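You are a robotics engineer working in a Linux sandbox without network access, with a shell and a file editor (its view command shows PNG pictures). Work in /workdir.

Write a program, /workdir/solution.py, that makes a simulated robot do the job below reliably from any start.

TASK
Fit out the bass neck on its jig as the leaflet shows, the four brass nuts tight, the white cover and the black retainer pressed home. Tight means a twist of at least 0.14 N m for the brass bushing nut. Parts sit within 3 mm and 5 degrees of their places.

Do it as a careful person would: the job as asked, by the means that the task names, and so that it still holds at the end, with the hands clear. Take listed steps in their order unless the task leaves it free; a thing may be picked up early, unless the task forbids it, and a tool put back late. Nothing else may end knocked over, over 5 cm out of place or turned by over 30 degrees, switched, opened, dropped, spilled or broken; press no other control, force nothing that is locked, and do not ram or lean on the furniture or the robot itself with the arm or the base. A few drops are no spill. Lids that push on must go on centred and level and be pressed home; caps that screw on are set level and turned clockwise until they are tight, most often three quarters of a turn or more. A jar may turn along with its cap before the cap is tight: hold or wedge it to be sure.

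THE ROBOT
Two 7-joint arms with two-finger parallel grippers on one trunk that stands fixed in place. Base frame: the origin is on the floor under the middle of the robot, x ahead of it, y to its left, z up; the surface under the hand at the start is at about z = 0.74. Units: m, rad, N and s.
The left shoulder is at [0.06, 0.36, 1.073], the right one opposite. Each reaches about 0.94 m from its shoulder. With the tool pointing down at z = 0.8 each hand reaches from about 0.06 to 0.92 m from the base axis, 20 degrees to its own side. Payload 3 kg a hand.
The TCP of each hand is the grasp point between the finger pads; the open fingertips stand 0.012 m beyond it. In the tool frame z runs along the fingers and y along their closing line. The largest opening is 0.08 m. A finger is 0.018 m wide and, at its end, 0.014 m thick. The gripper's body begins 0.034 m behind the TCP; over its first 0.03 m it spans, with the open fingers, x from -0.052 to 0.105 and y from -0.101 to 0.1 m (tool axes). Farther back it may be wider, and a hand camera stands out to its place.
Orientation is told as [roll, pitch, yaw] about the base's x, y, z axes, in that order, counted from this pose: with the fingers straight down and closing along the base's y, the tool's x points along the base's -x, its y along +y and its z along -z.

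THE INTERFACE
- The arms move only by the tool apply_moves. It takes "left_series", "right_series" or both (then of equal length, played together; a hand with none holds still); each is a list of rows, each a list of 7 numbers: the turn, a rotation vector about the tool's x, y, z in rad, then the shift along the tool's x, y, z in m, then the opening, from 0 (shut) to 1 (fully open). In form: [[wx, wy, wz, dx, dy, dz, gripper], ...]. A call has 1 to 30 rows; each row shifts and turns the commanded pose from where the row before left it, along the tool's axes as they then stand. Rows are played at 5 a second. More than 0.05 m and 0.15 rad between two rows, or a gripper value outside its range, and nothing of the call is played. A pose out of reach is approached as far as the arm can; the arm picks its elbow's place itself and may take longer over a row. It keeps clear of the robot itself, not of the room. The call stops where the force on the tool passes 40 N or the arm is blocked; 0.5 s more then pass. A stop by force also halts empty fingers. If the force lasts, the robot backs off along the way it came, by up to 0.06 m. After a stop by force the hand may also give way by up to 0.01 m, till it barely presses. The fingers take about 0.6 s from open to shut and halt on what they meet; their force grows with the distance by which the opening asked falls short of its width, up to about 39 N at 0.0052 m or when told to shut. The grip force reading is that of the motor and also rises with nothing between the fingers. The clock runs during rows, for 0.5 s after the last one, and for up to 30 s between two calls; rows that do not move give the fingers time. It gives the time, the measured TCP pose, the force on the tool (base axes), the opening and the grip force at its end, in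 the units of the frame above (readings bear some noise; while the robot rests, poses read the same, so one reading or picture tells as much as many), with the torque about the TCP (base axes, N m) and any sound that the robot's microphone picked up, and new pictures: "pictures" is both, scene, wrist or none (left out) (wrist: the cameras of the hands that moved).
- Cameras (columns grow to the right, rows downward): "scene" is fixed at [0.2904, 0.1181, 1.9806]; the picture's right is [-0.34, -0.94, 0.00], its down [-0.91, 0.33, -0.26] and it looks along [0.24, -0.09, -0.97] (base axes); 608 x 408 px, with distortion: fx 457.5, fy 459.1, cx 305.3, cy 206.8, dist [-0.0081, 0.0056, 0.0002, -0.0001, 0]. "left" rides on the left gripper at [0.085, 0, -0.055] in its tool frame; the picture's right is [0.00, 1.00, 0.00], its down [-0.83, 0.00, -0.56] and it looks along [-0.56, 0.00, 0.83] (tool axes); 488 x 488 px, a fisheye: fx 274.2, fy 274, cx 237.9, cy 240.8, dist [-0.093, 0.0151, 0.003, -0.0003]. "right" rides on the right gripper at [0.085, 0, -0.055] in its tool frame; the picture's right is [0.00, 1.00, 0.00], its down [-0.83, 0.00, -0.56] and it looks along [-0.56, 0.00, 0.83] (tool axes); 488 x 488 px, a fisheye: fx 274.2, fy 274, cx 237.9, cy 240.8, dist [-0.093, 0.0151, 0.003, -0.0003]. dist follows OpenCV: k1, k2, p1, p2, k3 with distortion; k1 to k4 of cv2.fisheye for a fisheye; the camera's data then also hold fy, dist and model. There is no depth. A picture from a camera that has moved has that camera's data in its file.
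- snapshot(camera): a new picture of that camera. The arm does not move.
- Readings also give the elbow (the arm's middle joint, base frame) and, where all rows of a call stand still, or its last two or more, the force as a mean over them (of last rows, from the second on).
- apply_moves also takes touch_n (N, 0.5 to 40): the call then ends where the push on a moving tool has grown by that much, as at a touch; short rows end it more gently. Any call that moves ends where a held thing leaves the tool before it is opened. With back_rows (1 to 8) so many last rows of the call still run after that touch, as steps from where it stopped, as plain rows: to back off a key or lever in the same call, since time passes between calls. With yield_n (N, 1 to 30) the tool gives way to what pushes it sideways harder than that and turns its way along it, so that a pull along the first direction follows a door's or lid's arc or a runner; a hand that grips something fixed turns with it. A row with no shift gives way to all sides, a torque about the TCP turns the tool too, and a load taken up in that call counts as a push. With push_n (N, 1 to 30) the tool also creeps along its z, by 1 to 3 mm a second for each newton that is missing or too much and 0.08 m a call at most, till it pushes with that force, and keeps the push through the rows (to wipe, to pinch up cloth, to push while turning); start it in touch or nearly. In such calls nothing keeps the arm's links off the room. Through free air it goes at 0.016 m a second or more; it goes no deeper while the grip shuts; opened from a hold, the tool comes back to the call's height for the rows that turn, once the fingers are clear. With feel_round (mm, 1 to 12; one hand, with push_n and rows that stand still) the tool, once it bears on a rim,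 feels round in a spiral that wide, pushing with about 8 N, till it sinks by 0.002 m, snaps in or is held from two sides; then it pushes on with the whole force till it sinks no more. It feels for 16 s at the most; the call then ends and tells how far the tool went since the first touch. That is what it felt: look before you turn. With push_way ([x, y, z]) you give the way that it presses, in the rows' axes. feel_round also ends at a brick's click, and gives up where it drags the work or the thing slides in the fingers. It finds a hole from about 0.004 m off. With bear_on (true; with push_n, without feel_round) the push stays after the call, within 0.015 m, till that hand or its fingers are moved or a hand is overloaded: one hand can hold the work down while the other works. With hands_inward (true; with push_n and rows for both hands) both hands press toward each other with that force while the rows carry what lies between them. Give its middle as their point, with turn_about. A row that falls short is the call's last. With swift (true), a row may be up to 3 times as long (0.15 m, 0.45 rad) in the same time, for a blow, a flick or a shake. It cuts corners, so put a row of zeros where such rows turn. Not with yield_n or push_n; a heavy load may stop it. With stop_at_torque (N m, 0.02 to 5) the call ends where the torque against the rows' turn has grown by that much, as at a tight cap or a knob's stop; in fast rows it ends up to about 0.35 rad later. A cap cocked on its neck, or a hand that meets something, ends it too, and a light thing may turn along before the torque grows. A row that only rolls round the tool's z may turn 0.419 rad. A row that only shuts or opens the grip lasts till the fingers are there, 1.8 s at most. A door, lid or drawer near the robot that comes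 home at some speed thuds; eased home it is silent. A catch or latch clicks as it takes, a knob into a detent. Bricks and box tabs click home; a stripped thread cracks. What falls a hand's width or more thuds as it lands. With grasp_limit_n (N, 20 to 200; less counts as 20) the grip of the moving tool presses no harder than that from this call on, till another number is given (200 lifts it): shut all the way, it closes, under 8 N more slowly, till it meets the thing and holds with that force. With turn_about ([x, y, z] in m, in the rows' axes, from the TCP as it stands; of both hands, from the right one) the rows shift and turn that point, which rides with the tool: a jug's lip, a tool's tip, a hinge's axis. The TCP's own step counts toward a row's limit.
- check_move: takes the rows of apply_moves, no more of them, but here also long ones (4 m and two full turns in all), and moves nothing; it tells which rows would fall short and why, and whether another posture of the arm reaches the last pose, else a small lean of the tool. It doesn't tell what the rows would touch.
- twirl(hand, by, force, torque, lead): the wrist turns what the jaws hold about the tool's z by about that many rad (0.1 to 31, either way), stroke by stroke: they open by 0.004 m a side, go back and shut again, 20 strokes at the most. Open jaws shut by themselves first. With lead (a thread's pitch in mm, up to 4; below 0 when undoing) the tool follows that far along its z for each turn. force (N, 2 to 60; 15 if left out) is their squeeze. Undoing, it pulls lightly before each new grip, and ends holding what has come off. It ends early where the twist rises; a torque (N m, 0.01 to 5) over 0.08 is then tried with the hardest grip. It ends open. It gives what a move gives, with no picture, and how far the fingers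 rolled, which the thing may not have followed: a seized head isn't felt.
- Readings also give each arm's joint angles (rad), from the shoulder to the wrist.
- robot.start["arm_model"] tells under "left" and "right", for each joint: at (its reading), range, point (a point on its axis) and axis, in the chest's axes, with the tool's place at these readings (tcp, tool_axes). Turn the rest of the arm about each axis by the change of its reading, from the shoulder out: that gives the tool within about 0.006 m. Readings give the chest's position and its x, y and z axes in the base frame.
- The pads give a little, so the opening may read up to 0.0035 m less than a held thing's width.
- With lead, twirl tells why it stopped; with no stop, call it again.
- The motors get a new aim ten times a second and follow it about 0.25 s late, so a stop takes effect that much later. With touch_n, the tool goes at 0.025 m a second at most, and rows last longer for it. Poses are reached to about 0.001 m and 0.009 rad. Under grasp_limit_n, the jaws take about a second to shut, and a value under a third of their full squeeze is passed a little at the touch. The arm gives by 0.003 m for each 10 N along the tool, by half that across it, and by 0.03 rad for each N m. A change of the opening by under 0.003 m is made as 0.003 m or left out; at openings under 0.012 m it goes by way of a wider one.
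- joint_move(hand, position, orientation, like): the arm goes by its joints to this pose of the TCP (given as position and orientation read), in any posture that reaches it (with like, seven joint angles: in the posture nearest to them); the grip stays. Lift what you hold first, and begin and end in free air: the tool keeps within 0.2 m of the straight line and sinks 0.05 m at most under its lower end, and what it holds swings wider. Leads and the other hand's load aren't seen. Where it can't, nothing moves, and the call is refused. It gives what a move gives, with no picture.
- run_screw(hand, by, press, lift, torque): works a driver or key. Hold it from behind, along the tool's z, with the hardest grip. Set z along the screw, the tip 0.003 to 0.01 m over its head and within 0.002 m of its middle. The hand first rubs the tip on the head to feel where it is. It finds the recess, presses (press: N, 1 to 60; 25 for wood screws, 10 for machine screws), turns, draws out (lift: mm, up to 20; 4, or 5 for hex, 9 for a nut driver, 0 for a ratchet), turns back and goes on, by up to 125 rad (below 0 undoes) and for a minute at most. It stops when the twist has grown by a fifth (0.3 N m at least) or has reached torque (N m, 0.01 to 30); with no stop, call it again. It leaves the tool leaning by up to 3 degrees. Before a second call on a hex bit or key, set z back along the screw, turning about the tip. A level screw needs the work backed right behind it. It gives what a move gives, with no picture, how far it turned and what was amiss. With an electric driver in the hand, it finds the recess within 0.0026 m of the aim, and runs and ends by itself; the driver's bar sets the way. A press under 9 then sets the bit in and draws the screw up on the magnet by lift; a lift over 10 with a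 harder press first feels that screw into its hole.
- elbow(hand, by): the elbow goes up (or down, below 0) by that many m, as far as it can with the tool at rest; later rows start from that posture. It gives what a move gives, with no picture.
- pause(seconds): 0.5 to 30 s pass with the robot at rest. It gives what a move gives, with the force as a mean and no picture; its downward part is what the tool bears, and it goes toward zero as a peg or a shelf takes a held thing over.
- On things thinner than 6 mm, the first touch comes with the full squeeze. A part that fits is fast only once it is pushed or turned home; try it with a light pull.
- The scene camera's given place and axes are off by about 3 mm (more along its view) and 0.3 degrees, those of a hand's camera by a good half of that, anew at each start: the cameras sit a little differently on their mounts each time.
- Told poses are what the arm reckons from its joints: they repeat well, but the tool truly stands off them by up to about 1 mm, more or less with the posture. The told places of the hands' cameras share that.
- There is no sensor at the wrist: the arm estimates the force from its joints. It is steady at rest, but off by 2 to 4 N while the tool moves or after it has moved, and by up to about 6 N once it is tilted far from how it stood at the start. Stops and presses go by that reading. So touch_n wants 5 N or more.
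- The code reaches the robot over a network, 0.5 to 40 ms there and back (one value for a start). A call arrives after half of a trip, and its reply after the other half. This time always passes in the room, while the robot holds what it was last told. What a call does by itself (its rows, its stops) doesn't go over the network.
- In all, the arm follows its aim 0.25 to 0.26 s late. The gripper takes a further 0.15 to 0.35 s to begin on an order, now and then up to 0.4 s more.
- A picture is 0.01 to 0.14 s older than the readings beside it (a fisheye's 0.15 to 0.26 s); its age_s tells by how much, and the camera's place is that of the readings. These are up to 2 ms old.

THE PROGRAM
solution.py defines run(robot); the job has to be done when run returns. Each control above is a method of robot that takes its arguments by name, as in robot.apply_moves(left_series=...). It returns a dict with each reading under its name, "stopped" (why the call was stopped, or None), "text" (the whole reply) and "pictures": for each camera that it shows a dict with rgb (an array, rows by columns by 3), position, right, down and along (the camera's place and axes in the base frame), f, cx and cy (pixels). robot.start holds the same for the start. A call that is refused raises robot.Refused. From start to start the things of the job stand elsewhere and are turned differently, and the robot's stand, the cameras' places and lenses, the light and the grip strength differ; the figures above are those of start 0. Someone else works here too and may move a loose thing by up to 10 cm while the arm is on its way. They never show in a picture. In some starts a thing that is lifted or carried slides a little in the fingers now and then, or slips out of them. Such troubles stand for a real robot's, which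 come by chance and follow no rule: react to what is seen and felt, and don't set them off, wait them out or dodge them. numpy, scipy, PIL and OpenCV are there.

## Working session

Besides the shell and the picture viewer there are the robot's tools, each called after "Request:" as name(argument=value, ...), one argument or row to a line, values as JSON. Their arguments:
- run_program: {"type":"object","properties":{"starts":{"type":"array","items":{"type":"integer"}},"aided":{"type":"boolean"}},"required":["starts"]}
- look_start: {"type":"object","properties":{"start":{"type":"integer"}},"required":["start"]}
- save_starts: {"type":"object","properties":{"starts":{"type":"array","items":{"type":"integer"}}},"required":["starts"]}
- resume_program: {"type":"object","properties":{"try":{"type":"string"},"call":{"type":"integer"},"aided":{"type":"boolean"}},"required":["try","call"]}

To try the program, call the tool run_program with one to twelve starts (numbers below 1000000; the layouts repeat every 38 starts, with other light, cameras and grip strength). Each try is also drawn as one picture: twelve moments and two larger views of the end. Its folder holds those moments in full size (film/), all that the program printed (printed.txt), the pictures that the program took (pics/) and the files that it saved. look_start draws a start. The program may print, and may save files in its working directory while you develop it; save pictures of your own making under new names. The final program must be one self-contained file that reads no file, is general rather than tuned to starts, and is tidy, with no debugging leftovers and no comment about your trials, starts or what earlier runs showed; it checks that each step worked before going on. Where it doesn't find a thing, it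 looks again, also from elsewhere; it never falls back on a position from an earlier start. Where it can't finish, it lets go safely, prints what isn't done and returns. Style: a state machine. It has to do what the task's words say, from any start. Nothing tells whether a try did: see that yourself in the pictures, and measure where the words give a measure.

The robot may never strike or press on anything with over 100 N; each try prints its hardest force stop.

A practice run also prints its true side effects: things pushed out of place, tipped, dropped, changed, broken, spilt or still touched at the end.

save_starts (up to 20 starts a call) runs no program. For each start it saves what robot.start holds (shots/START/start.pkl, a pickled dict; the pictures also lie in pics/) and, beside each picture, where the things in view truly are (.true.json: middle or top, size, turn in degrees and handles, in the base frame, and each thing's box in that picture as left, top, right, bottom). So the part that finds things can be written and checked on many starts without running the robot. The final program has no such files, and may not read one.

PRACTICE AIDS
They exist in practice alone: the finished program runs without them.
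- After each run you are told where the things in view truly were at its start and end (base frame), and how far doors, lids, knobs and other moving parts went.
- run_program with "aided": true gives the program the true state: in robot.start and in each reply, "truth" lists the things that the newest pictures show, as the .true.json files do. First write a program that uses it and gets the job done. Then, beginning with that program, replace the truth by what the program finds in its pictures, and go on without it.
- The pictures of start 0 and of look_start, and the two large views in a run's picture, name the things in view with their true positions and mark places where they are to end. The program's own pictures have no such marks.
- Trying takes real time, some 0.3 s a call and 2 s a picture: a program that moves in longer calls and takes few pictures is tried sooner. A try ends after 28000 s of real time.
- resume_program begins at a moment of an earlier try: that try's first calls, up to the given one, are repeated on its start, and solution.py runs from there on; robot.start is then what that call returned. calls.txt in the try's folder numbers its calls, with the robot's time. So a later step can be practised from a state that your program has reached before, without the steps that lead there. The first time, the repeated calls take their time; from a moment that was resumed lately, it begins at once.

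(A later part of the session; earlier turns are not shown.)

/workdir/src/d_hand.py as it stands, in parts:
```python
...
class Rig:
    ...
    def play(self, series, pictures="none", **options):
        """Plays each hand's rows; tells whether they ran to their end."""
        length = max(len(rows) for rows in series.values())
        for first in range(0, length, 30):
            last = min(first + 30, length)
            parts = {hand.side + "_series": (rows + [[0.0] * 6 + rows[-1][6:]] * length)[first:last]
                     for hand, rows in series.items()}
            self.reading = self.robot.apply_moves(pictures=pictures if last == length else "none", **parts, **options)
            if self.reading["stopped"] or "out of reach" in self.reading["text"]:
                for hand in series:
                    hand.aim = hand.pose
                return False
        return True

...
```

```bash
cd /workdir && sed -n 116,127p runs/029_start77/log.txt | sed -E 's/joint angles=[^:]*//; s/apply_moves //; s/orientation=[^]]*\] //; s/torque=[^]]*\] //' | cut -c1-330; ls runs/029_start77/film | head -20
```

```text
116 t=271.7 {'right_series': '12 rows sum [-0.0055, -0.1028, -0.2646, 0.374, -0.0488, 0.0201] g=0.246'} -> stop=None position=[0.449, -0.2835, 0.8123] force=[0.0, 0.7, -0.4] width=0.0198 grasp_force=0.1 :: 
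117 t=272.5 {'right_series': '1 rows sum [0.0, 0.0, 0.0, 0.0, 0.0, 0.0] g=0.246'} -> stop=None position=[0.4493, -0.2836, 0.8122] force=[-0.1, 0.3, -0.4] width=0.0198 grasp_force=0.0 :: 
118 t=273.6 {'right_series': '2 rows sum [0.0012, -0.0006, 0.0017, 0.0025, -0.0002, 0.029] g=0.246'} -> stop=None position=[0.4503, -0.2831, 0.7828] force=[-0.2, -0.2, 0.3] width=0.0198 grasp_force=0.0 :: 
119 t=274.7 {'right_series': '3 rows sum [0.0015, -0.0007, 0.0006, 0.0003, 0.0003, 0.0142] g=0.246', 'touch_n': 7} -> stop=None position=[0.4501, -0.2824, 0.768] force=[0.0, 0.1, 0.2] width=0.0198 grasp_force=0.1 :: 
120 t=275.9 {'right_series': '1 rows sum [0.0, 0.0, 0.0, 0.0, 0.0, 0.0] g=0.000'} -> stop=None position=[0.4501, -0.2824, 0.7681] force=[-0.1, -0.1, 0.1] width=0.0134 grasp_force=28.4 :: 
121 t=276.8 {'right_series': '2 rows sum [0.0, 0.0, 0.0, -0.0013, 0.0, -0.0149] g=0.000'} -> stop=None position=[0.4503, -0.2827, 0.7835] force=[0.5, 0.3, -1.6] width=0.0134 grasp_force=27.9 :: 
122 t=278.5 {'right_series': '22 rows sum [-0.0006, 0.0005, 0.0085, -0.4578, -0.0133, -0.0163] g=0.000'} -> stop=stopped in row 5 (right hand): the held thing left the tool; the commanded pose is now the measured one position=[0.4585, -0.2685, 0.8641] force=[-0.4, -1.5, -1.1] width=0.0 grasp_force=22.1 :: heard: thud | stopped i
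123 t=279.5 pause {'seconds': 0.5} -> stop=None position=[0.4585, -0.2685, 0.8641] force=[-0.3, -1.4, -1.1] width=0.0 grasp_force=22.1 :: heard: thud
124 t=280.2 {'right_series': '1 rows sum [0.0, 0.0, 0.0, 0.0, 0.0, 0.0] g=0.000'} -> stop=None position=[0.4585, -0.2685, 0.8641] force=[-0.2, -1.5, -1.1] width=0.0 grasp_force=22.1 :: 
125 t=281.4 {'right_series': '3 rows sum [0.0, 0.0, 0.0, -0.0036, 0.0, -0.0398] g=0.000'} -> stop=None position=[0.458, -0.2685, 0.9038] force=[1.5, -0.5, -1.2] width=0.0 grasp_force=22.1 :: 
126 t=282.9 {'right_series': '4 rows sum [-0.0002, 0.4399, 0.006, -0.0196, -0.0201, 0.0091] g=1.000'} -> stop=None position=[0.4845, -0.2619, 0.8938] force=[-0.4, -0.6, -0.5] width=0.08 grasp_force=0.0 :: 
127 t=283.6 {'right_series': '1 rows sum [0.0, 0.0, 0.0, 0.0, 0.0, 0.0] g=1.000'} -> stop=None position=[0.4849, -0.262, 0.8935] force=[-0.2, -0.7, -0.7] width=0.08 grasp_force=0.0 :: 
00_0s.png
01_67s.png
02_177s.png
03_287s.png
04_452s.png
05_703s.png
06_1074s.png
07_1323s.png
08_1645s.png
09_2042s.png
10_2660s.png
11_3137s.png
```

```bash
cd /workdir && grep -h -B1 -A1 "slipped out" runs/02[5-9]_*/trace.txt | grep -c slipped; for r in runs/02[5-9]_*; do grep -hE "left the|leaves|slipped|thud" $r/log.txt | sed -E 's/joint angles=[^:]*//; s/apply_moves //; s/orientation=[^]]*\] //; s/torque=[^]]*\] //; s/force=[^]]*\] //; s/rows sum \[[^]]*\]//' | cut -c1-200 | sed "s|^|$(basename $r) |"; done | grep -v "025_" | head -30
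```

```text
13
026_start16 262 t=421.8 {'right_series': '10  g=0.000'} -> stop=stopped in row 5 (right hand): the held thing left the tool; the commanded pose is now the measured one position=[0.5607, -0.1479, 0.816] width=0.0 
026_start16 390 t=617.5 {'right_series': '10  g=0.000'} -> stop=stopped in row 10 (right hand): the held thing left the tool; the commanded pose is now the measured one position=[0.4128, -0.1051, 0.7976] width=0.
026_start24 320 t=529.8 {'right_series': '9  g=0.000'} -> stop=stopped in row 6 (right hand): the held thing left the tool; the commanded pose is now the measured one position=[0.6042, 0.0007, 0.8226] width=0.0 g
027_start22 114 t=279.1 {'right_series': '24  g=0.000'} -> stop=stopped in row 5 (right hand): the held thing left the tool; the commanded pose is now the measured one position=[0.5257, -0.3238, 0.8354] width=0.0
028_start23 84 t=187.0 {'right_series': '16  g=0.000'} -> stop=stopped in row 4 (right hand): the held thing left the tool; the commanded pose is now the measured one position=[0.4927, -0.325, 0.8358] width=0.0 g
028_start23 301 t=588.0 {'right_series': '11  g=0.000'} -> stop=stopped in row 10 (right hand): the held thing left the tool; the commanded pose is now the measured one position=[0.6572, -0.0435, 0.8581] width=0.
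028_start23 430 t=819.7 {'right_series': '9  g=0.000'} -> stop=stopped in row 6 (right hand): the held thing left the tool; the commanded pose is now the measured one position=[0.5853, 0.0983, 0.8322] width=0.0 g
028_start27 477 t=980.9 {'left_series': '16  g=0.000'} -> stop=stopped in row 9 (left hand): the held thing left the tool; the commanded pose is now the measured one position=[0.5937, 0.035, 0.8543] width=0.0 gra
028_start6 101 t=295.5 {'right_series': '22  g=0.000'} -> stop=stopped in row 4 (right hand): the held thing left the tool; the commanded pose is now the measured one position=[0.3482, -0.2974, 0.8228] width=0.0
029_start76 308 t=591.4 {'right_series': '15  g=0.195'} -> stop=stopped in row 15 (right hand): the held thing left the tool; the commanded pose is now the measured one position=[0.6427, 0.0118, 0.8574] width=0.0
029_start77 122 t=278.5 {'right_series': '22  g=0.000'} -> stop=stopped in row 5 (right hand): the held thing left the tool; the commanded pose is now the measured one position=[0.4585, -0.2685, 0.8641] width=0.0
029_start77 123 t=279.5 pause {'seconds': 0.5} -> stop=None position=[0.4585, -0.2685, 0.8641] width=0.0 grasp_force=22.1 :: heard: thud
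029_start79 384 t=807.8 {'right_series': '1  g=0.195'} -> stop=stopped in row 1 (right hand): the held thing left the tool; the commanded pose is now the measured one position=[0.6217, -0.2174, 0.7666] width=0.01
029_start87 85 t=180.4 {'right_series': '17  g=0.000'} -> stop=stopped in row 4 (right hand): the held thing left the tool; the commanded pose is now the measured one position=[0.5374, -0.1374, 0.8645] width=0.0 
```

```bash
cd /workdir && wc -l src/*.py dev/*.py && cat src/d_hand.py
```

```text
   186 src/a_geometry.py
    48 src/b_models.py
   196 src/c_camera.py
   209 src/d_hand.py
   191 src/e_scene.py
   335 src/f_finder.py
   225 src/g_planner.py
   296 src/h_bench.py
   688 src/i_skills.py
   160 src/j_job.py
    10 dev/c1.py
    11 dev/c2.py
     7 dev/c3.py
    13 dev/c4.py
     8 dev/c5.py
    18 dev/c6.py
     6 dev/c7.py
     7 dev/c8.py
    29 dev/crop.py
    10 dev/d.py
    49 dev/drop.py
    18 dev/e1.py
    47 dev/e2.py
    21 dev/e3.py
    67 dev/harness.py
    84 dev/lib.py
    22 dev/m1.py
    13 dev/m2.py
    49 dev/m3.py
    13 dev/m4.py
    27 dev/m5.py
    22 dev/m6.py
    12 dev/m7.py
    12 dev/m8.py
    13 dev/m9.py
    76 dev/metro.py
    10 dev/mont.py
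    17 dev/names.py
     2 dev/nodrop.py
    47 dev/p1.py
    33 dev/p2.py
    14 dev/p3.py
     9 dev/p4.py
    11 dev/q1.py
    13 dev/q10.py
    12 dev/q11.py
     8 dev/q12.py
    11 dev/q2.py
    17 dev/q3.py
    26 dev/q4.py
    13 dev/q5.py
    15 dev/q6.py
    17 dev/q7.py
    33 dev/q8.py
    15 dev/q9.py
    14 dev/r1.py
     9 dev/r2.py
    15 dev/r3.py
    11 dev/r4.py
    22 dev/r5.py
    24 dev/r6.py
    22 dev/r7.py
    11 dev/r8.py
     7 dev/r9.py
    15 dev/t1.py
    13 dev/t2.py
    22 dev/t3.py
    19 dev/t4.py
    24 dev/t5.py
    12 dev/t6.py
    40 dev/t7.py
     6 dev/t8.py
    16 dev/t9.py
    13 dev/tr.py
    92 dev/trace.py
    16 dev/v.py
    84 dev/x0.py
     9 dev/x1.py
    21 dev/x2.py
    32 dev/x3.py
    25 dev/x4.py
    30 dev/x5.py
    57 dev/x6.py
    31 dev/x7.py
    66 dev/xlib.py
  4299 total


# ---------------------------------------------------------------- the robot

class Trouble(Exception):
    """A step did not work out."""


class Rig:
    """The robot with its two hands and its newest readings."""

    def __init__(self, robot):
        self.robot, self.reading = robot, robot.start
        self.left, self.right = Hand(self, "left"), Hand(self, "right")
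        self.hands = (self.right, self.left)

    def other(self, hand):
        return self.left if hand is self.right else self.right

    def play(self, series, pictures="none", **options):
        """Plays each hand's rows; tells whether they ran to their end."""
        length = max(len(rows) for rows in series.values())
        for first in range(0, length, 30):
            last = min(first + 30, length)
            parts = {hand.side + "_series": (rows + [[0.0] * 6 + rows[-1][6:]] * length)[first:last]
                     for hand, rows in series.items()}
            self.reading = self.robot.apply_moves(pictures=pictures if last == length else "none", **parts, **options)
            if self.reading["stopped"] or "out of reach" in self.reading["text"]:
                for hand in series:
                    hand.aim = hand.pose
                return False
        return True

    def go(self, targets, speed=0.24, rest=0, **options):
        """Moves the hands to their targets together; tells whether they got there without a stop."""
        count = max(hand.rows_needed(hand.aim, target, speed) for hand, target in targets.items())
        series = {hand: hand.rows(hand.aim, target, count) + [hand.row()] * rest for hand, target in targets.items()}
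        return self.play(series, **options) and all([hand.arrive(target) for hand, target in targets.items()])


class Hand:
    """One arm with its gripper and camera.

    aim is the pose that its motors are taken to aim at. mount is how its camera truly sits, bias how far the tool's
    reading is off from what the camera's place tells, and offset brings that place into accord with the other hand's.
    """

    def __init__(self, rig, side):
        self.rig, self.side, self.sign = rig, side, 1 if side == "left" else -1
        self.shoulder = np.array([0.06, 0.36 * self.sign, 1.073])
        self.parking = pose([0.38, 0.55 * self.sign, 1.05], pointing())
        self.mount, self.bias, self.offset, self.tint = np.eye(4), np.zeros(6), np.zeros(3), None
        self.aim, self.opening, self.easy_posture = self.pose, self.width, list(self.read("joint angles"))

    def read(self, name):
        return self.rig.reading[f"{self.side}_{name}"]

    @property
    def pose(self):
        axes = Rotation.from_euler("xyz", self.read("orientation")).as_matrix() @ FINGERS_DOWN
        return nudged(pose(self.read("position"), axes), self.bias)

    @property
    def width(self):
        return self.read("width")

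    @property
    def last_joint(self):
        return self.read("joint angles")[6]

    @property
    def extent(self):
        """How far out from its shoulder the tool stands."""
        return np.linalg.norm((self.pose[:3, 3] - self.shoulder)[:2])

    @property
    def is_parked(self):
        return gap(self.aim, self.parking)[0] < 20 * MM

    @property
    def is_wound_up(self):
        """Whether the upper arm has turned far from its usual posture, for which the camera was set right."""
        return abs(self.read("joint angles")[2]) > 1.4

    def bearing(self, tools):
        return np.arctan2(tools[..., 1, 3] - self.shoulder[1], tools[..., 0, 3] - self.shoulder[0])

    def wrist(self, tools):
        """How far the last joint stands from the middle of its range at these poses."""
        return wrap(yaw_of(tools[..., :3, :3] @ FINGERS_DOWN) - self.bearing(tools) + self.sign * math.pi / 4)

    def spare_reach(self, tools):
        """How much farther the arm could both stretch and fold at these poses."""
        way = tools[..., :3, 2]
        arm = tools[..., :3, 3] - 0.21 * way - self.shoulder
        span = np.hypot((arm * way).sum(-1), np.linalg.norm(np.cross(arm, way), axis=-1) - 0.088)
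        return np.minimum(0.719 - span, np.linalg.norm(arm[..., :2], axis=-1) - 0.29)

    def strain(self, tools):
        """How awkward these poses are for the arm; infinite where it cannot take them."""
        lean, bearing, spare = np.arccos(np.clip(-tools[..., 2, 2], -1, 1)), self.bearing(tools), self.spare_reach(tools)
        sideways = tools[..., 1, 2] * np.cos(bearing) - tools[..., 0, 2] * np.sin(bearing)
        wrist = np.abs(self.wrist(tools)) + 0.8 * np.abs(sideways)
        cost = 1.5 * lean + 0.05 * wrist + np.maximum(wrist - 2, 0) + 1.6 * np.maximum(1 - spare / (35 * MM), 0)
        return np.where((lean < 1.1) & (wrist < 2.65) & (spare > 6 * MM), cost, np.inf)

    def drawn_in(self, tool, by):
        """The pose, moved level toward the shoulder."""
        return shifted(tool, by * unit((self.shoulder - tool[:3, 3]) * [1, 1, 0]))

    def swing(self, start, end):
        """The turn from one pose to the other: about the vertical, the way that the wrist allows, and the rest."""
        yaw = self.wrist(end) - self.wrist(start) + self.bearing(end) - self.bearing(start)
        return yaw, turn_vector(start[:3, :3].T @ turn(-UP * yaw) @ end[:3, :3])

    def rows_needed(self, start, end, speed):
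        yaw, rest = self.swing(start, end)
        return max(1, math.ceil(gap(start, end)[0] * 5 / speed), math.ceil((abs(yaw) + np.linalg.norm(rest)) / 0.145))

    def between(self, start, end, count):
        """The poses that cut the way from start to end into so many steps."""
        yaw, rest = self.swing(start, end)
        return [pose(start[:3, 3] + share * (end - start)[:3, 3],
                     turn(UP * yaw * share) @ start[:3, :3] @ turn(rest * share))
                for share in np.linspace(0, 1, count + 1)]

    def row(self, roll=0.0, ahead=0.0):
        return [0.0, 0.0, float(roll), 0.0, 0.0, float(ahead), float(np.clip(self.opening / 0.08, 0, 1))]

    def rows(self, start, end, count):
        steps = [inverse(a) @ b for a, b in itertools.pairwise(self.between(start, end, count))]
        return [turn_vector(step).tolist() + step[:3, 3].tolist() + self.row()[6:] for step in steps]

    def arrive(self, target):
        """Takes in where the tool has come to rest; tells whether that is at the target."""
        far, turned = gap(self.pose, target)
        near = far < 8 * MM and turned < 0.08
        self.aim = nudged(target, 0.4 * step_between(target, self.pose)) if near else self.pose
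        return near

    def go(self, target, speed=0.24, **options):
        return self.rig.go({self: target}, speed, **options)

    def follow(self, stations, speed=0.24, rest=0, **options):
        """Moves through several poses in one go, with a short halt at each corner."""
        rows = []
        for start, end in itertools.pairwise([self.aim] + stations):
            rows += [self.row()] * bool(rows) + self.rows(start, end, self.rows_needed(start, end, speed))
        return self.rig.play({self: rows + [self.row()] * rest}, **options) and self.arrive(stations[-1])

    def land(self, target, tolerance):
        """Comes to the target, anew if need be, till the tool stands within the tolerance sideways."""
        arrived = self.go(target, 0.08, rest=1)
        for _ in range(5):
            miss = step_between(target, self.pose)
            if not arrived or np.linalg.norm(miss[:2]) < tolerance and np.linalg.norm(miss[3:]) < 0.012:
                break
            arrived = self.follow([shifted(target, np.array([1.5, 1.5, 3]) * MM), target], rest=1)
        return arrived

    def ease_to(self, target, force=7, speed=0.025):
        """Moves gently till the tool is at the target or bears on something; tells how far short it is held up."""
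        way = unit((target - self.pose)[:3, 3])
        for _ in range(3):
            before = self.pose
            free = self.go(target, speed, touch_n=force)
            short, gone = (target - self.pose)[:3, 3] @ way, gap(self.pose, before)[0]
            if short < 0.6 * MM or not free and min(short, gone) < 2.5 * MM:
                break
        return 0.0 if free else short

    def push_down(self, force, rows, **options):
        """Plays the rows while pressing straight down with that force."""
        self.rig.play({self: rows}, push_n=force, push_way=(-self.pose[2, :3]).tolist(), **options)
        self.aim = self.pose

    def roll(self, angle, step, ahead=0.0, **options):
        """Turns the last joint (clockwise seen from the wrist) in rows of that step; tells whether nothing stopped it."""
        count = max(1, math.ceil(abs(angle) / step))
        done = self.rig.play({self: [self.row(angle / count, ahead / count)] * count}, **options)
        self.aim = self.pose
        return done

    def unwind(self):
        """Takes the arm by its joints to the parking place, in a posture like the one it began with."""
        with contextlib.suppress(self.rig.robot.Refused):
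            self.rig.reading = self.rig.robot.joint_move(hand=self.side, position=self.parking[:3, 3].tolist(),
                                                         orientation=[0.0, 0.0, 0.0], like=self.easy_posture)
        self.aim = self.pose

    def set_opening(self, width, **options):
        self.opening = width
        return self.rig.play({self: [self.row()]}, **options)

    def look(self):
        """A picture of the hand's camera, whose told place also shows how far the tool's reading is off."""
        self.rig.play({self: [self.row()]}, pictures="wrist")
        shot = self.rig.reading["pictures"][self.side]
        self.tint = table_tint(shot["rgb"]) if self.tint is None else self.tint
        picture = Picture(shot, self.width, self.mount, self.offset, self.tint)
        change = step_between(self.pose, picture.tool)
        self.bias, self.aim = self.bias + change, nudged(self.aim, change)
        return picture


def camera_on(spot, distance, yaw=0.0, pitch=0.0):
    """The tool's pose at which its camera looks straight at the spot."""
    axes = pointing(yaw, pitch)
    return pose(spot - axes @ (CAMERA_SEAT[:3, 3] + distance * CAMERA_SEAT[:3, 2]), axes)
```

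```bash
cd /workdir && cat src/i_skills.py | head -520
```

```text
# ---------------------------------------------------------------- looking about

# The heights (mm) above their final places at which parts may stand in their seats.
HEIGHTS = {WASHERS: (0, 2), NUTS: (0, 3, 6), RETAINERS: (0, 2), COVERS: (0.5, 2)}
# The share of its edges that has to show for a part to count as seated; less will do once it was felt to be fast.
PROOF = {HEADS: 0.46, WASHERS: 0.4, NUTS: 0.5, BONES: 0.6, RETAINERS: 0.5, COVERS: 0.55}


def calibration_views(hand, spot):
    views = ((0, 0.3, 0.17), (-1.57, 0.2, 0.15), (-2.6, 0, 0.17), (1.2, 0.2, 0.15), (0, -0.1, 0.15))
    return [camera_on(spot, distance, yaw * hand.sign, pitch) for yaw, pitch, distance in views]


def beside(place):
    """The pose, shifted a little to each of six sides."""
    return [shifted(place, np.r_[offset, 0] * MM) for offset in disc(9, sides=6)]


def survey_views(spot):
    views = ((-0.1, 0.05, 0), (-0.1, -0.15, 0), (-0.1, -0.35, 0), (0.12, -0.35, 1.6), (0.12, -0.17, 2.6), (0.1, 0.03, 2.6))
    return [camera_on(np.r_[spot[:2] + [x, y], TABLE], 0.26, yaw, 0.35) for x, y, yaw in views]


class Scout:
    """Moves the hands about above the bench and keeps what is known of it up to date.

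    doubt is the spot to look at if the step in hand fails.
    """

    def __init__(self, rig):
        self.rig, self.bench, self.doubt = rig, None, None

    def travel(self, hand, target, room=None, load=NO_LOAD):
        """Takes the hand and the points of its load over everything to the target. A cramped arm starts afresh."""
        room, speed = room or Room(self.bench.terrain()), 0.15 if len(load) else 0.24
        arrived = hand.follow(room.route(hand, target, load), speed)
        if not arrived and not self.rig.reading["stopped"] and (np.abs(load) < 0.1).all():
            if not hand.follow(room.route(hand, hand.parking, load), speed) and not self.rig.reading["stopped"]:
                raised = shifted(hand.aim, UP * max(1 - hand.aim[2, 3], 0))
                hand.go(hand.drawn_in(raised, 0.1 * np.sign(hand.extent - 0.5)), speed)
            if hand.pose[2, 3] > 0.95:
                hand.unwind()
                arrived = hand.follow(room.route(hand, target, load), speed)
        if not arrived:
            raise Trouble(f"the {hand.side} hand did not get to where it should")

    def park(self, hand, room=None):
        if not hand.is_parked:
            self.travel(hand, hand.parking, room)
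        if hand.is_wound_up:
            hand.unwind()

    def use(self, hand):
        """Gets the other hand out of this one's way, and this one into its usual posture."""
        self.park(self.rig.other(hand))
        if hand.is_wound_up:
            self.park(hand)
        return hand

    def pictures_from(self, hand, tools, room):
        """Pictures from these poses, each moved toward the shoulder or away from it as far as reach and room demand."""
        pictures, hand.opening = [], 0.08
        for tool in tools:
            choices = np.array([hand.drawn_in(tool, by * MM) for by in sorted(range(-60, 300, 5), key=abs)])
            good = (hand.spare_reach(choices) > 20 * MM) & (room.in_free_air(choices, 0.08) > 0)
            if good.any():
                self.travel(hand, choices[good.argmax()], room)
                pictures.append(hand.look())
        return pictures

    def look_at(self, spot, distance, count):
        """Pictures of the spot from so many sides, by the hand that gets there best."""
        room = Room(self.bench.terrain())
        views = {hand: room.viewpoints(hand, spot, distance, count) for hand in self.rig.hands}
        hand = min(views, key=lambda hand: views[hand][0] + count * hand.is_parked)
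        return self.pictures_from(self.use(hand), views[hand][1], room)

    def overview(self, attempt):
        """A picture of each hand from high above, at each attempt from somewhere else."""
        self.rig.go({hand: pose([0.5, 0.125 + 0.275 * hand.sign + 0.03 * attempt, 1.1], pointing(0, 0.15 - 0.1 * attempt))
                     for hand in self.rig.hands})
        return [hand.look() for hand in self.rig.hands]

    def survey(self, attempt):
        """Finds the jig, sets both cameras right by its plate, and finds everything else."""
        overview = self.overview(attempt)
        rough = spot_plate(overview[:1])
        if rough is None:
            raise Trouble("the jig is not in sight")
        self.bench = bench = Bench(rough, find_leaflet(overview, rough))
        room, plates = Room(bench.terrain()), []
        for hand in (self.rig.left, self.rig.right):
            pictures = self.pictures_from(self.use(hand), calibration_views(hand, rough[:3, 3]), room)
            found = calibrate(pictures, rough)
            if found is None:
                raise Trouble("the jig's plate does not show clearly")
            bench.jig, hand.mount = found
            plates.append(bench.jig[:3, 3])
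        if np.linalg.norm(plates[1] - plates[0]) > 3.5 * MM:
            raise Trouble("the two cameras disagree about the jig's place")
        self.rig.left.offset += plates[1] - plates[0]
        overview[0].place = overview[0].told @ hand.mount
        wide = overview[:1] + self.pictures_from(hand, survey_views(bench.jig[:3, 3]), room)
        pictures += wide[1:]
        bench.leaflet, bench.corner = find_leaflet(wide, bench.jig), find_table_corner(wide, bench.jig)
        bench.board, neck = find_board(pictures, bench.jig), find_neck(overview[:1] + pictures)
        if bench.board is None or neck is None:
            raise Trouble("the neck or the parts board is not in sight")
        bench.neck = Part(NECKS, neck)
        self.find_missing(pictures, Plan(bench.corner + 8 * MM, bench.jig[:2, 3] + [0.33, 0.25], 1.5 * MM))

    def examine(self, part, pictures):
        """Books the loose part anew from close up, or strikes it off; the new pictures join the others."""
        close = self.look_at(part.middle, 0.15, 2 + (part.kind is BONES))
        self.bench.strike_off(part)
        terrain = self.bench.terrain()
        views = close + best_pictures(pictures, part.middle, terrain, 1)
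        seen = identify(part.kind, part.middle, views, terrain, True, part.place)
        pictures += close
        if seen.score > LIKELY:
            self.bench.enter(Part(part.kind, seen.place))

    def find_missing(self, pictures, plan, thorough=0):
        """Books the missing parts that the pictures show; doubtful or leaning ones get a closer look."""
        for _ in range(3):
            terrain = self.bench.terrain()
            for part in self.bench.passed_over:
                terrain.add(part.kind.shape, part.place)
            found = find_parts(self.bench.missing(), plan, pictures, terrain, self.bench.last_seen, thorough)
            parts = [Part(seen.kind, seen.place) for seen in found]
            self.bench.loose += parts
            expected = self.bench.missing()
            for seen, part in zip(found, parts):
                if seen.score < SURE or seen.kind is BONES or not is_level(seen.place):
                    self.examine(part, pictures)
            if self.bench.missing() == expected:
                break

    def seen_in(self, seat, pictures, guesses=()):
        """The part that the pictures show lying as it should in the seat, or None."""
        kind, place, terrain = seat.kind, self.bench.place_of(seat), self.bench.terrain(seat.part)
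        views = best_pictures(pictures, place[:3, 3], terrain, 3)
        guesses = [*guesses] + [shifted(place, UP * height * MM) @ likeness for height in HEIGHTS.get(kind, (0,))
                                for likeness in likenesses(kind)[:4 if kind is NUTS else 1]]
        loose = slack(1.2, 0.5 * len(views), 1.5, 4 * (kind.period > 10))
        fits = [fit(kind.shape, guess, views, loose, (4, 3, 2, 1.5), terrain) for guess in guesses]
        askew = [pose(place[:3, 3] + UP * 2.5 * MM, lean @ place[:3, :3]) for lean in LEANS[:8] if kind is HEADS]
        fits += [fit(kind.shape, guess, views, slack(2, 1.5, 6, 4), (5, 3, 2, 2, 1.5), terrain) for guess in askew]
        fits.sort(key=lambda one: -one.support)
        for seen in fits:
            part, least = Part(kind, seen.place), max(PROOF[kind] - 0.12 * seat.fastened, fits[0].support - 0.06)
            if seen.support > least and self.bench.sits_in(part, seat) and tones_fit(kind, seen.place, views):
                return part
        return None

    def confirm(self, seat, pictures, guesses=()):
        """Makes sure that a part lies in the seat, from these pictures or else from new ones."""
        self.doubt = self.bench.place_of(seat)[:3, 3]
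        seat.part = self.seen_in(seat, pictures, guesses) or self.seen_in(seat, self.look_at(self.doubt, 0.15, 2), guesses)
        if not seat.part:
            seat.fastened, self.bench.last_seen[seat.kind] = False, self.bench.place_of(seat)
            raise Trouble(f"the {seat.kind.name} does not lie in its seat as it should")

    def anchor(self, pictures):
        """Corrects the place of the neck on the jig, if it is there, from pictures taken from several sides."""
        neck = self.bench.neck
        if self.bench.is_done(NECKS):
            place = best_fit(HEAD, [neck.place], pictures, slack(2, 0.3, 0.2, 0.5), 0.4)
            neck.place = neck.place if place is None else place

    def review(self, kinds, along=0):
        """Looks the headstock's place over from three sides, so many mm along it, and the seats of these kinds."""
        pictures = self.look_at(apply(self.bench.jig, [along * MM, 0, HEAD_TOP - PLATE_TOP]), 0.16, 3)
        self.anchor(pictures)
        for seat in self.bench.seats:
            if seat.kind in kinds:
                self.confirm(seat, pictures, [seat.part.place])

    def follow_board(self, pictures):
        """Finds the parts board anew if the pictures show it. If it has been shifted, the parts on it have gone along."""
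        bench, middle = self.bench, self.bench.board[:3, 3]
        views = [picture for picture in nearest(pictures, middle, 3) if np.linalg.norm(picture.eye - middle) < 0.38]
        if len(views) > 1:
            place = best_fit(BOARD, [bench.board], views, slack(6, 0, 0, 3), 0.45)
            place = find_board(pictures + self.look_at(middle, 0.25, 3), bench.jig) if place is None else place
            if place is not None and np.abs(apply(place, BOARD.corners) - apply(bench.board, BOARD.corners)).max() > 2 * MM:
                bench.shift_board(place)

    def search_near(self, spot):
        """Takes stock round the spot: of the parts that should lie there, the seats that are due and the missing parts."""
        bench, middle = self.bench, np.r_[np.maximum(spot[:2], self.bench.corner + 60 * MM), TABLE + 20 * MM]
        pictures = self.look_at(middle, 0.22, 3)
        self.follow_board(pictures)
        for part in [part for part in bench.loose if np.abs(part.middle - middle)[:2].max() < 0.15]:
            terrain = bench.terrain(part)
            views = best_pictures(pictures, part.middle, terrain, 3)
            if views:
                seen, *rivals = (refine(part.kind, guess, views, terrain, part.kind.rests_level(part.place))
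                                 for guess in [part.place] + beside(part.place))
                least = max(LIKELY, *(rival.score - 0.06 for rival in rivals))
                if seen.score < least or gap(seen.place, part.place)[0] > 2.5 * MM:
                    bench.strike_off(part)
                elif np.linalg.norm((part.middle - spot)[:2]) < 5 * MM:
                    self.examine(part, pictures)
        due = next((seat.kind for seat in bench.seats if not seat.part), None)
        for seat in bench.open_seats(due):
            if due in bench.missing() and np.linalg.norm((bench.place_of(seat)[:3, 3] - middle)[:2]) < 0.1:
                seat.part = self.seen_in(seat, pictures)
        self.find_missing(pictures, bench.around(middle, 0.16), 5)

    def search_for(self, kind):
        """Looks where such a part was last seen and then over the whole table, patch by patch, till one turns up."""
        bench, lacking = self.bench, self.bench.missing()[kind]
        patches = [bench.jig[:3, 3] + [x, y, 0] for y in (-0.15, -0.38, 0.08, 0.3, 0.52) for x in (-0.13, 0.1)]
        if kind in bench.last_seen:
            last = middle_of(kind, bench.last_seen[kind])
            patches = [last] + sorted(patches, key=lambda spot: np.linalg.norm(spot - last))
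        for spot in patches:
            self.search_near(spot)
            if bench.missing().get(kind, 0) < lacking:
                return
        bench.failures, bench.passed_over = [], []
        raise Trouble(f"a {kind.name} is nowhere to be seen")

    def search_for_neck(self):
        neck = self.bench.neck
        place = find_neck(self.look_at(neck.place[:3, 3], 0.25, 2))
        place = find_neck(self.overview(0)) if place is None else place
        if place is None:
            raise Trouble("the neck is not in sight")
        neck.place = place
        place = best_fit(HEAD, [place], self.look_at(place[:3, 3], 0.16, 2), slack(4, 4, 2, 2), 0.35)
        neck.place = neck.place if place is None else place


# ---------------------------------------------------------------- handling parts

HOVER, LANDING, NUT_FLATS = 42 * MM, 11 * MM, 19 * MM


def backed_off(tool, by):
    return tool @ pose([0, 0, -by])


# How a part may have slipped in the fingers: across them, along them, or swinging. For each the shifts along the tool's
# x and z (mm) and the turns about its y (degrees) to try, and how far a fit may then go in these three.
SLIPS = [([(x, 0, 0) for x in (-6, -4, -2, 2, 4, 6)], (1.5, 0.3, 1)),
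         ([(0, z, 0) for z in (-3, 2, 4, 7, 10)], (0.5, 1.5, 1)),
         ([(0, 0, angle) for angle in (-30, -18, -7, 7, 18, 30)], (0.6, 0.6, 6))]


class Load:
    """A part in a hand.

    held is its pose in the tool's frame, width its width there, origin where it was picked up. felt tells that a touch
    has shown how far down it reaches.
    """

    def __init__(self, hand, part, held, width):
        self.hand, self.part, self.held, self.width = hand, part, held, width
        self.squeezed, self.origin, self.felt = min(hand.width, width), part.place, False

    @property
    def grip(self):
        return Grip(inverse(self.held), self.width, 0, True)

    def is_there(self):
        return self.hand.width > max(self.squeezed - 3.5 * MM, 0.5 * self.squeezed)

    def tool_for(self, place, above=0.0):
        return shifted(place, UP * above) @ inverse(self.held)

    def foot(self, held):
        """The lowest corner of the part, if it were held so, in the tool's frame."""
        corners = apply(held, self.part.kind.shape.corners)
        return corners[(corners @ self.hand.pose[2, :3]).argmin()]

    def bears_on(self, height):
        """Takes in that a face at that height has stopped the part, unless it is deeper; tells how far off it was."""
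        above = apply(self.hand.pose, self.foot(self.held))[2] - height
        if above > -1.5 * MM:
            self.held, self.felt = shifted(self.held, -above * self.hand.pose[2, :3]), True
        return above

    def correct(self, picture):
        """Corrects the pose in the hand from a picture of that hand. The fewer edges show, the clearer a slip has to be."""
        kind, view, up = self.part.kind, [picture.from_tool()], self.hand.pose[2, :3]
        points = apply(self.held, kind.shape.points)
        pinched = (np.abs(points[:, 0]) < 9 * MM) & (np.abs(points[:, 2] - 2 * MM) < 10 * MM)
        pinch = points[pinched].sum(0) / max(pinched.sum(), 1)
        yaws, found = (0, -0.12, 0.12, -0.25, 0.25) if kind.period > 10 else (0,), []
        unmoved = ([(0, 0, 0)], (0.25, 0.8, 1) if kind is RETAINERS else (0.6, 0.3, 1))
        for steps, (across, along, swing) in [unmoved] + SLIPS:
            across, along = (1.5, 0.1) if self.felt else (across, along)
            loose = np.r_[np.array([across, 0.3, along]) * MM, np.radians([0.7, swing, 2 * (kind.period > 10)])]
            for (x, z, angle), yaw in itertools.product(steps, yaws):
                pivot = pinch + np.array([x, 0, z]) * MM
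                guess = pose(pivot, turn([0, math.radians(angle), 0])) @ pose(-pinch) @ self.held @ pose(yaw=yaw)
                if self.felt:
                    guess = shifted(guess, up * (up @ (self.foot(self.held) - self.foot(guess))))
                    pivot = self.foot(guess)
                found.append((fit(kind.shape, guess, view, loose, (3, 2, 1.5, 1.5), pivot=pivot), x == z == angle == 0))
        expected = max(found[0][0].count, 15)
        scores = [seen.support * min(seen.count / expected, 1) + still * (0.03 + 3 / expected) for seen, still in found]
        self.held, self.felt = found[np.argmax(scores)][0].place, False


class Handler(Scout):
    """Picks parts up, passes them on, drags them and sets them down. failed holds the tool's poses that did not serve."""

    def __init__(self, rig):
        super().__init__(rig)
        self.load, self.failed = None, []

    @contextlib.contextmanager
    def trying(self, tool):
        try:
            yield
        except Trouble:
            self.failed.append(tool)
            raise

    def check_hold(self):
        if not self.load.is_there():
            raise Trouble(f"the {self.load.part.kind.name} has slipped out of the fingers")

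    def carry(self, target):
        load, part = self.load, self.load.part
        try:
            self.travel(load.hand, target, Room(self.bench.terrain(part)), apply(load.held, part.kind.shape.points[::3]))
        finally:
            self.check_hold()

    def hover_over(self, hand, part, relative):
        """Brings the hand over a pose that is given in the part's frame."""
        self.doubt = part.middle
        with self.trying(part.place @ relative):
            self.travel(hand, shifted(backed_off(part.place @ relative, 15 * MM), UP * 30 * MM))

    def make_sure_of(self, part, picture):
        """Corrects the place of a part that should lie under the hand."""
        loose = slack(2, 0.1, 0, 4) if part.kind.rests_level(part.place) else slack(1, 0.5, 2, 3)
        terrain = self.bench.terrain(part)
        seen, *rivals = (fit(part.kind.shape, guess, [picture], loose, (6, 4, 3, 2, 1.5), terrain)
                         for guess in [part.place] + beside(part.place))
        least = max([0.3] + [rival.support - 0.08 for rival in rivals
                             if rival.count > 0.8 * seen.count and gap(rival.place, seen.place)[0] > MM])
        if seen.count > 15 and (seen.support < least or gap(seen.place, part.place)[0] > 4 * MM):
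            raise Trouble(f"the {part.kind.name} is not where it was")
        part.place = seen.place

    def grasp(self, hand, part, grip):
        """Shuts the fingers on the part that lies between them, but not as far as the block on which a washer lies.

        Fingers that rub on the bench may be stopped on their way. A nut may turn its flats to them.
        """
        miss = (inverse(hand.pose) @ part.place @ grip.tool)[:3, 3] * [1, 0, 1]
        for _ in range(3):
            if hand.set_opening(grip.width - 7 * MM if part.kind is WASHERS else 0):
                break
        least = NUT_FLATS if part.kind is NUTS else grip.width
        if not least - 3.4 * MM < hand.width < grip.width + (1.5 if grip.fitting else 4) * MM:
            hand.set_opening(opening_for(grip.width))
            raise Trouble(f"the fingers did not shut on the {part.kind.name} as they should")
        return Load(hand, part, pose(miss) @ inverse(grip.tool), grip.width)

    def lift(self, hand, part, grip):
        """Lowers the open fingers round the part, takes hold of it and lifts it a little."""
        tool = part.place @ grip.tool
        grazing = Room(self.bench.terrain(part)).headroom(1, tool[None], skin(finger_boxes(grip.width), 1))[0] < 0.7 * MM
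        with self.trying(tool):
            arrived = hand.go(backed_off(tool, 15 * MM), 0.1)
            if not arrived or hand.ease_to(shifted(tool, -UP * 1.2 * MM * grazing)) > (1.5 + grazing) * MM:
                raise Trouble(f"the fingers were stopped short of the {part.kind.name}")
            self.load = self.grasp(hand, part, grip)
            hand.go(shifted(hand.aim, UP * 15 * MM), 0.04)
            self.check_hold()

    def pick_up(self, part, pick):
        hand = self.use(pick.hand)
        hand.opening = opening_for(pick.grip.width)
        self.hover_over(hand, part, pick.grip.tool)
        self.make_sure_of(part, hand.look())
        self.lift(hand, part, pick.grip)

    def let_go(self):
        """Opens the fingers and takes them away."""
        load, self.load = self.load, None
        hand = load.hand
        load.part.place = hand.pose @ load.held
        hand.set_opening(opening_for(load.width))
        hand.follow([backed_off(hand.aim, 15 * MM), shifted(backed_off(hand.aim, 15 * MM), UP * 30 * MM)], 0.1)

    def set_down(self, place):
        """Sets the load down on the bench and looks how it has come to lie."""
        load, hand, self.doubt = self.load, self.load.hand, place[:3, 3]
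        self.carry(load.tool_for(place, HOVER))
        load.correct(hand.look())
        hand.go(load.tool_for(place, 8 * MM), 0.08)
        hand.ease_to(load.tool_for(place, -0.5 * MM), 6)
        self.let_go()
        self.examine(load.part, [hand.look()])

    def drag(self, drag):
        """Presses lightly on the part with the shut fingers, draws it along, and looks how it has come to lie."""
        hand, part, relative = self.use(drag.hand), drag.part, inverse(drag.part.place) @ drag.tool
        hand.opening = 0
        self.hover_over(hand, part, relative)
        self.make_sure_of(part, hand.look())
        hand.go(shifted(part.place @ relative, UP * 8 * MM), 0.1)
        hand.ease_to(shifted(part.place @ relative, -UP * 2 * MM), 5)
        start, before = hand.pose, part.middle
        rows = hand.rows(start, shifted(start, drag.shift), math.ceil(np.linalg.norm(drag.shift) / (6 * MM)))
        hand.push_down(6, [hand.row()] * 3 + rows)
        part.place = shifted(part.place, (hand.pose - start)[:3, 3] * [1, 1, 0])
        hand.go(shifted(hand.aim, UP * HOVER), 0.1)
        self.examine(part, [hand.look()])
        if any(np.linalg.norm(one.middle - before) < 8 * MM for one in self.bench.lying(part.kind)):
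            self.failed.append(start)

    def pass_on(self, taker, grip):
        """Passes the load to the other hand, which takes it in that grip."""
        load, giver, part = self.load, self.load.hand, self.load.part
        ahead = pose([max(self.bench.corner[0] - 0.32, 0), 0, 0])
        waiting = {hand: ahead @ pose([0.44, 0.25 * hand.sign, 1], pointing()) for hand in (giver, taker)}
        given, taken = ahead @ MEETING[giver.side] @ load.held, ahead @ MEETING[taker.side] @ inverse(grip.tool)
        place = nudged(given, step_between(given, taken) / 2)
        spare = Room(self.bench.terrain(part)).in_free_air([load.tool_for(place), backed_off(place @ grip.tool, 0.12)], 0.05)
        place = shifted(place, UP * max(20 * MM - spare.min(), 0))
        taker.opening = opening_for(grip.width)
        self.carry(waiting[giver])
        self.travel(taker, waiting[taker])
        try:
            if not giver.go(load.tool_for(place), 0.15):
                raise Trouble(f"the {giver.side} hand did not get to the meeting place")
            load.correct(giver.look())
            place = giver.pose @ load.held
            if not taker.follow([backed_off(place @ grip.tool, by) for by in (0.12, 0.04)]):
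                raise Trouble(f"the {taker.side} hand did not get to the meeting place")
            self.check_hold()
            part.place = fit(part.kind.shape, place, [taker.look()], slack(1.2, 1.2, 1.5, 1.5), (6, 4, 3, 2, 1.5)).place
            taker.go(backed_off(part.place @ grip.tool, 12 * MM), 0.08)
            if taker.ease_to(part.place @ grip.tool) > 1.5 * MM:
                raise Trouble(f"the fingers were stopped short of the {part.kind.name}")
            self.load = self.grasp(taker, part, grip)
            giver.set_opening(opening_for(load.width + 3 * MM))
        finally:
            holder = self.load.hand
            for hand in (self.rig.other(holder), holder):
                if hand.aim[2, 2] > -0.9:
                    hand.follow([backed_off(hand.aim, 0.08), waiting[hand]], 0.15)
            self.park(self.rig.other(holder))
        self.check_hold()

    def rid_of_load(self):
        """Sets the load down wherever that can be done in the grip that the hand has."""
        load, hand, part = self.load, self.load.hand, self.load.part
        hand.go(shifted(hand.aim, UP * 25 * MM), 0.05)
        room = Room(self.bench.terrain(part))
        for lean, up in itertools.product((0, 0.3, 0.6, 0.9), part.kind.rests):
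            places = [load.origin] if part.kind is NECKS else self.bench.resting_places(part, up, lean)
            puts = holds(hand, [load.grip], [shifted(place, UP * (3 + 10 * lean) * MM) for place in places], room)
            if puts:
                self.carry(load.tool_for(puts[0].place, HOVER))
                break
        hand.ease_to(shifted(hand.aim, -UP * 0.15), 6)
        self.let_go()
        if part.kind is not NECKS:
            self.examine(part, [hand.look()])


# ---------------------------------------------------------------- seating and fastening

THREAD, SIXTH = 1 * MM, math.pi / 3
# The tries at a seat: shifts along the tool's x and y (mm) and a turn about the vertical.
TRIES = [(0, 0, 0), (0, 0, 0), (0.7, 0, 0.025), (-0.7, 0, -0.025), (0, 0, 0),
         (0, 0.6, 0), (0, -0.6, 0), (1.4, 0, 0), (-1.4, 0, 0)]
HAND_SPACE = Shape([(disc(300), 0, 150)], cell=10, spacing=500)


class Fitter(Handler):
    """Puts parts into their seats and fastens them."""

    def drift(self, seat, picture):
        """How far from its booked place the picture shows the plate or headstock with this seat."""
        shape, place = (PLATE, self.bench.jig) if seat.kind is HEADS else (HEAD, self.bench.neck.place)
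        terrain = self.bench.terrain(self.load.part)
        seen = fit(shape, place, [picture], slack(1, 0.3, 0.01, 0.1), (4, 3, 2, 1.5), terrain)
        return (seen.place - place)[:3, 3] * (seen.support > 0.45 and seen.count > 100)

    def hover_at_seat(self, seat, goal):
        """Brings the load over its goal and looks at both; gives the goal, or one that now serves better, and its drift."""
        load, hand = self.load, self.load.hand
        self.carry(load.tool_for(goal, HOVER))
        picture = hand.look()
        load.correct(picture)
        room = Room(self.bench.terrain(load.part))
        if np.isinf(room.crowding(load.tool_for(goal, 3 * MM)[None], load.width)[0]):
            puts = holds(hand, [load.grip], [shifted(one, UP * 3 * MM) for one in self.bench.goals(seat)], room)
            if not puts:
                raise Trouble(f"the {seat.kind.name} lies badly in the fingers")
            goal = shifted(puts[0].place, -UP * 3 * MM)
            self.carry(load.tool_for(goal, HOVER))
        return goal, self.drift(seat, picture)

    def insert(self, seat, goal, attempt):
        """One try at taking the load down to its goal in the seat; tells whether it went in."""
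        load, hand, how = self.load, self.load.hand, SEATING[seat.kind]
        x, y, yaw = TRIES[attempt]
        goal = nudged(goal, np.r_[hand.pose[:2, :2] @ [x, y] * MM, 0, UP * yaw])
        face, enough = goal[2, 3] - how.release * MM - seat.local[2, 3], (1.8 if how.pegs else 2.5) * MM

        def still_to_go():
            return middle_of(seat.kind, hand.pose @ load.held)[2] - middle_of(seat.kind, goal)[2]

        if not hand.land(load.tool_for(goal, LANDING - how.release * MM), 0.3 * MM):
            return False
        hand.ease_to(shifted(hand.aim, -UP * (still_to_go() + 1.2 * MM)), speed=0.006 if how.pegs else 0.025)
```

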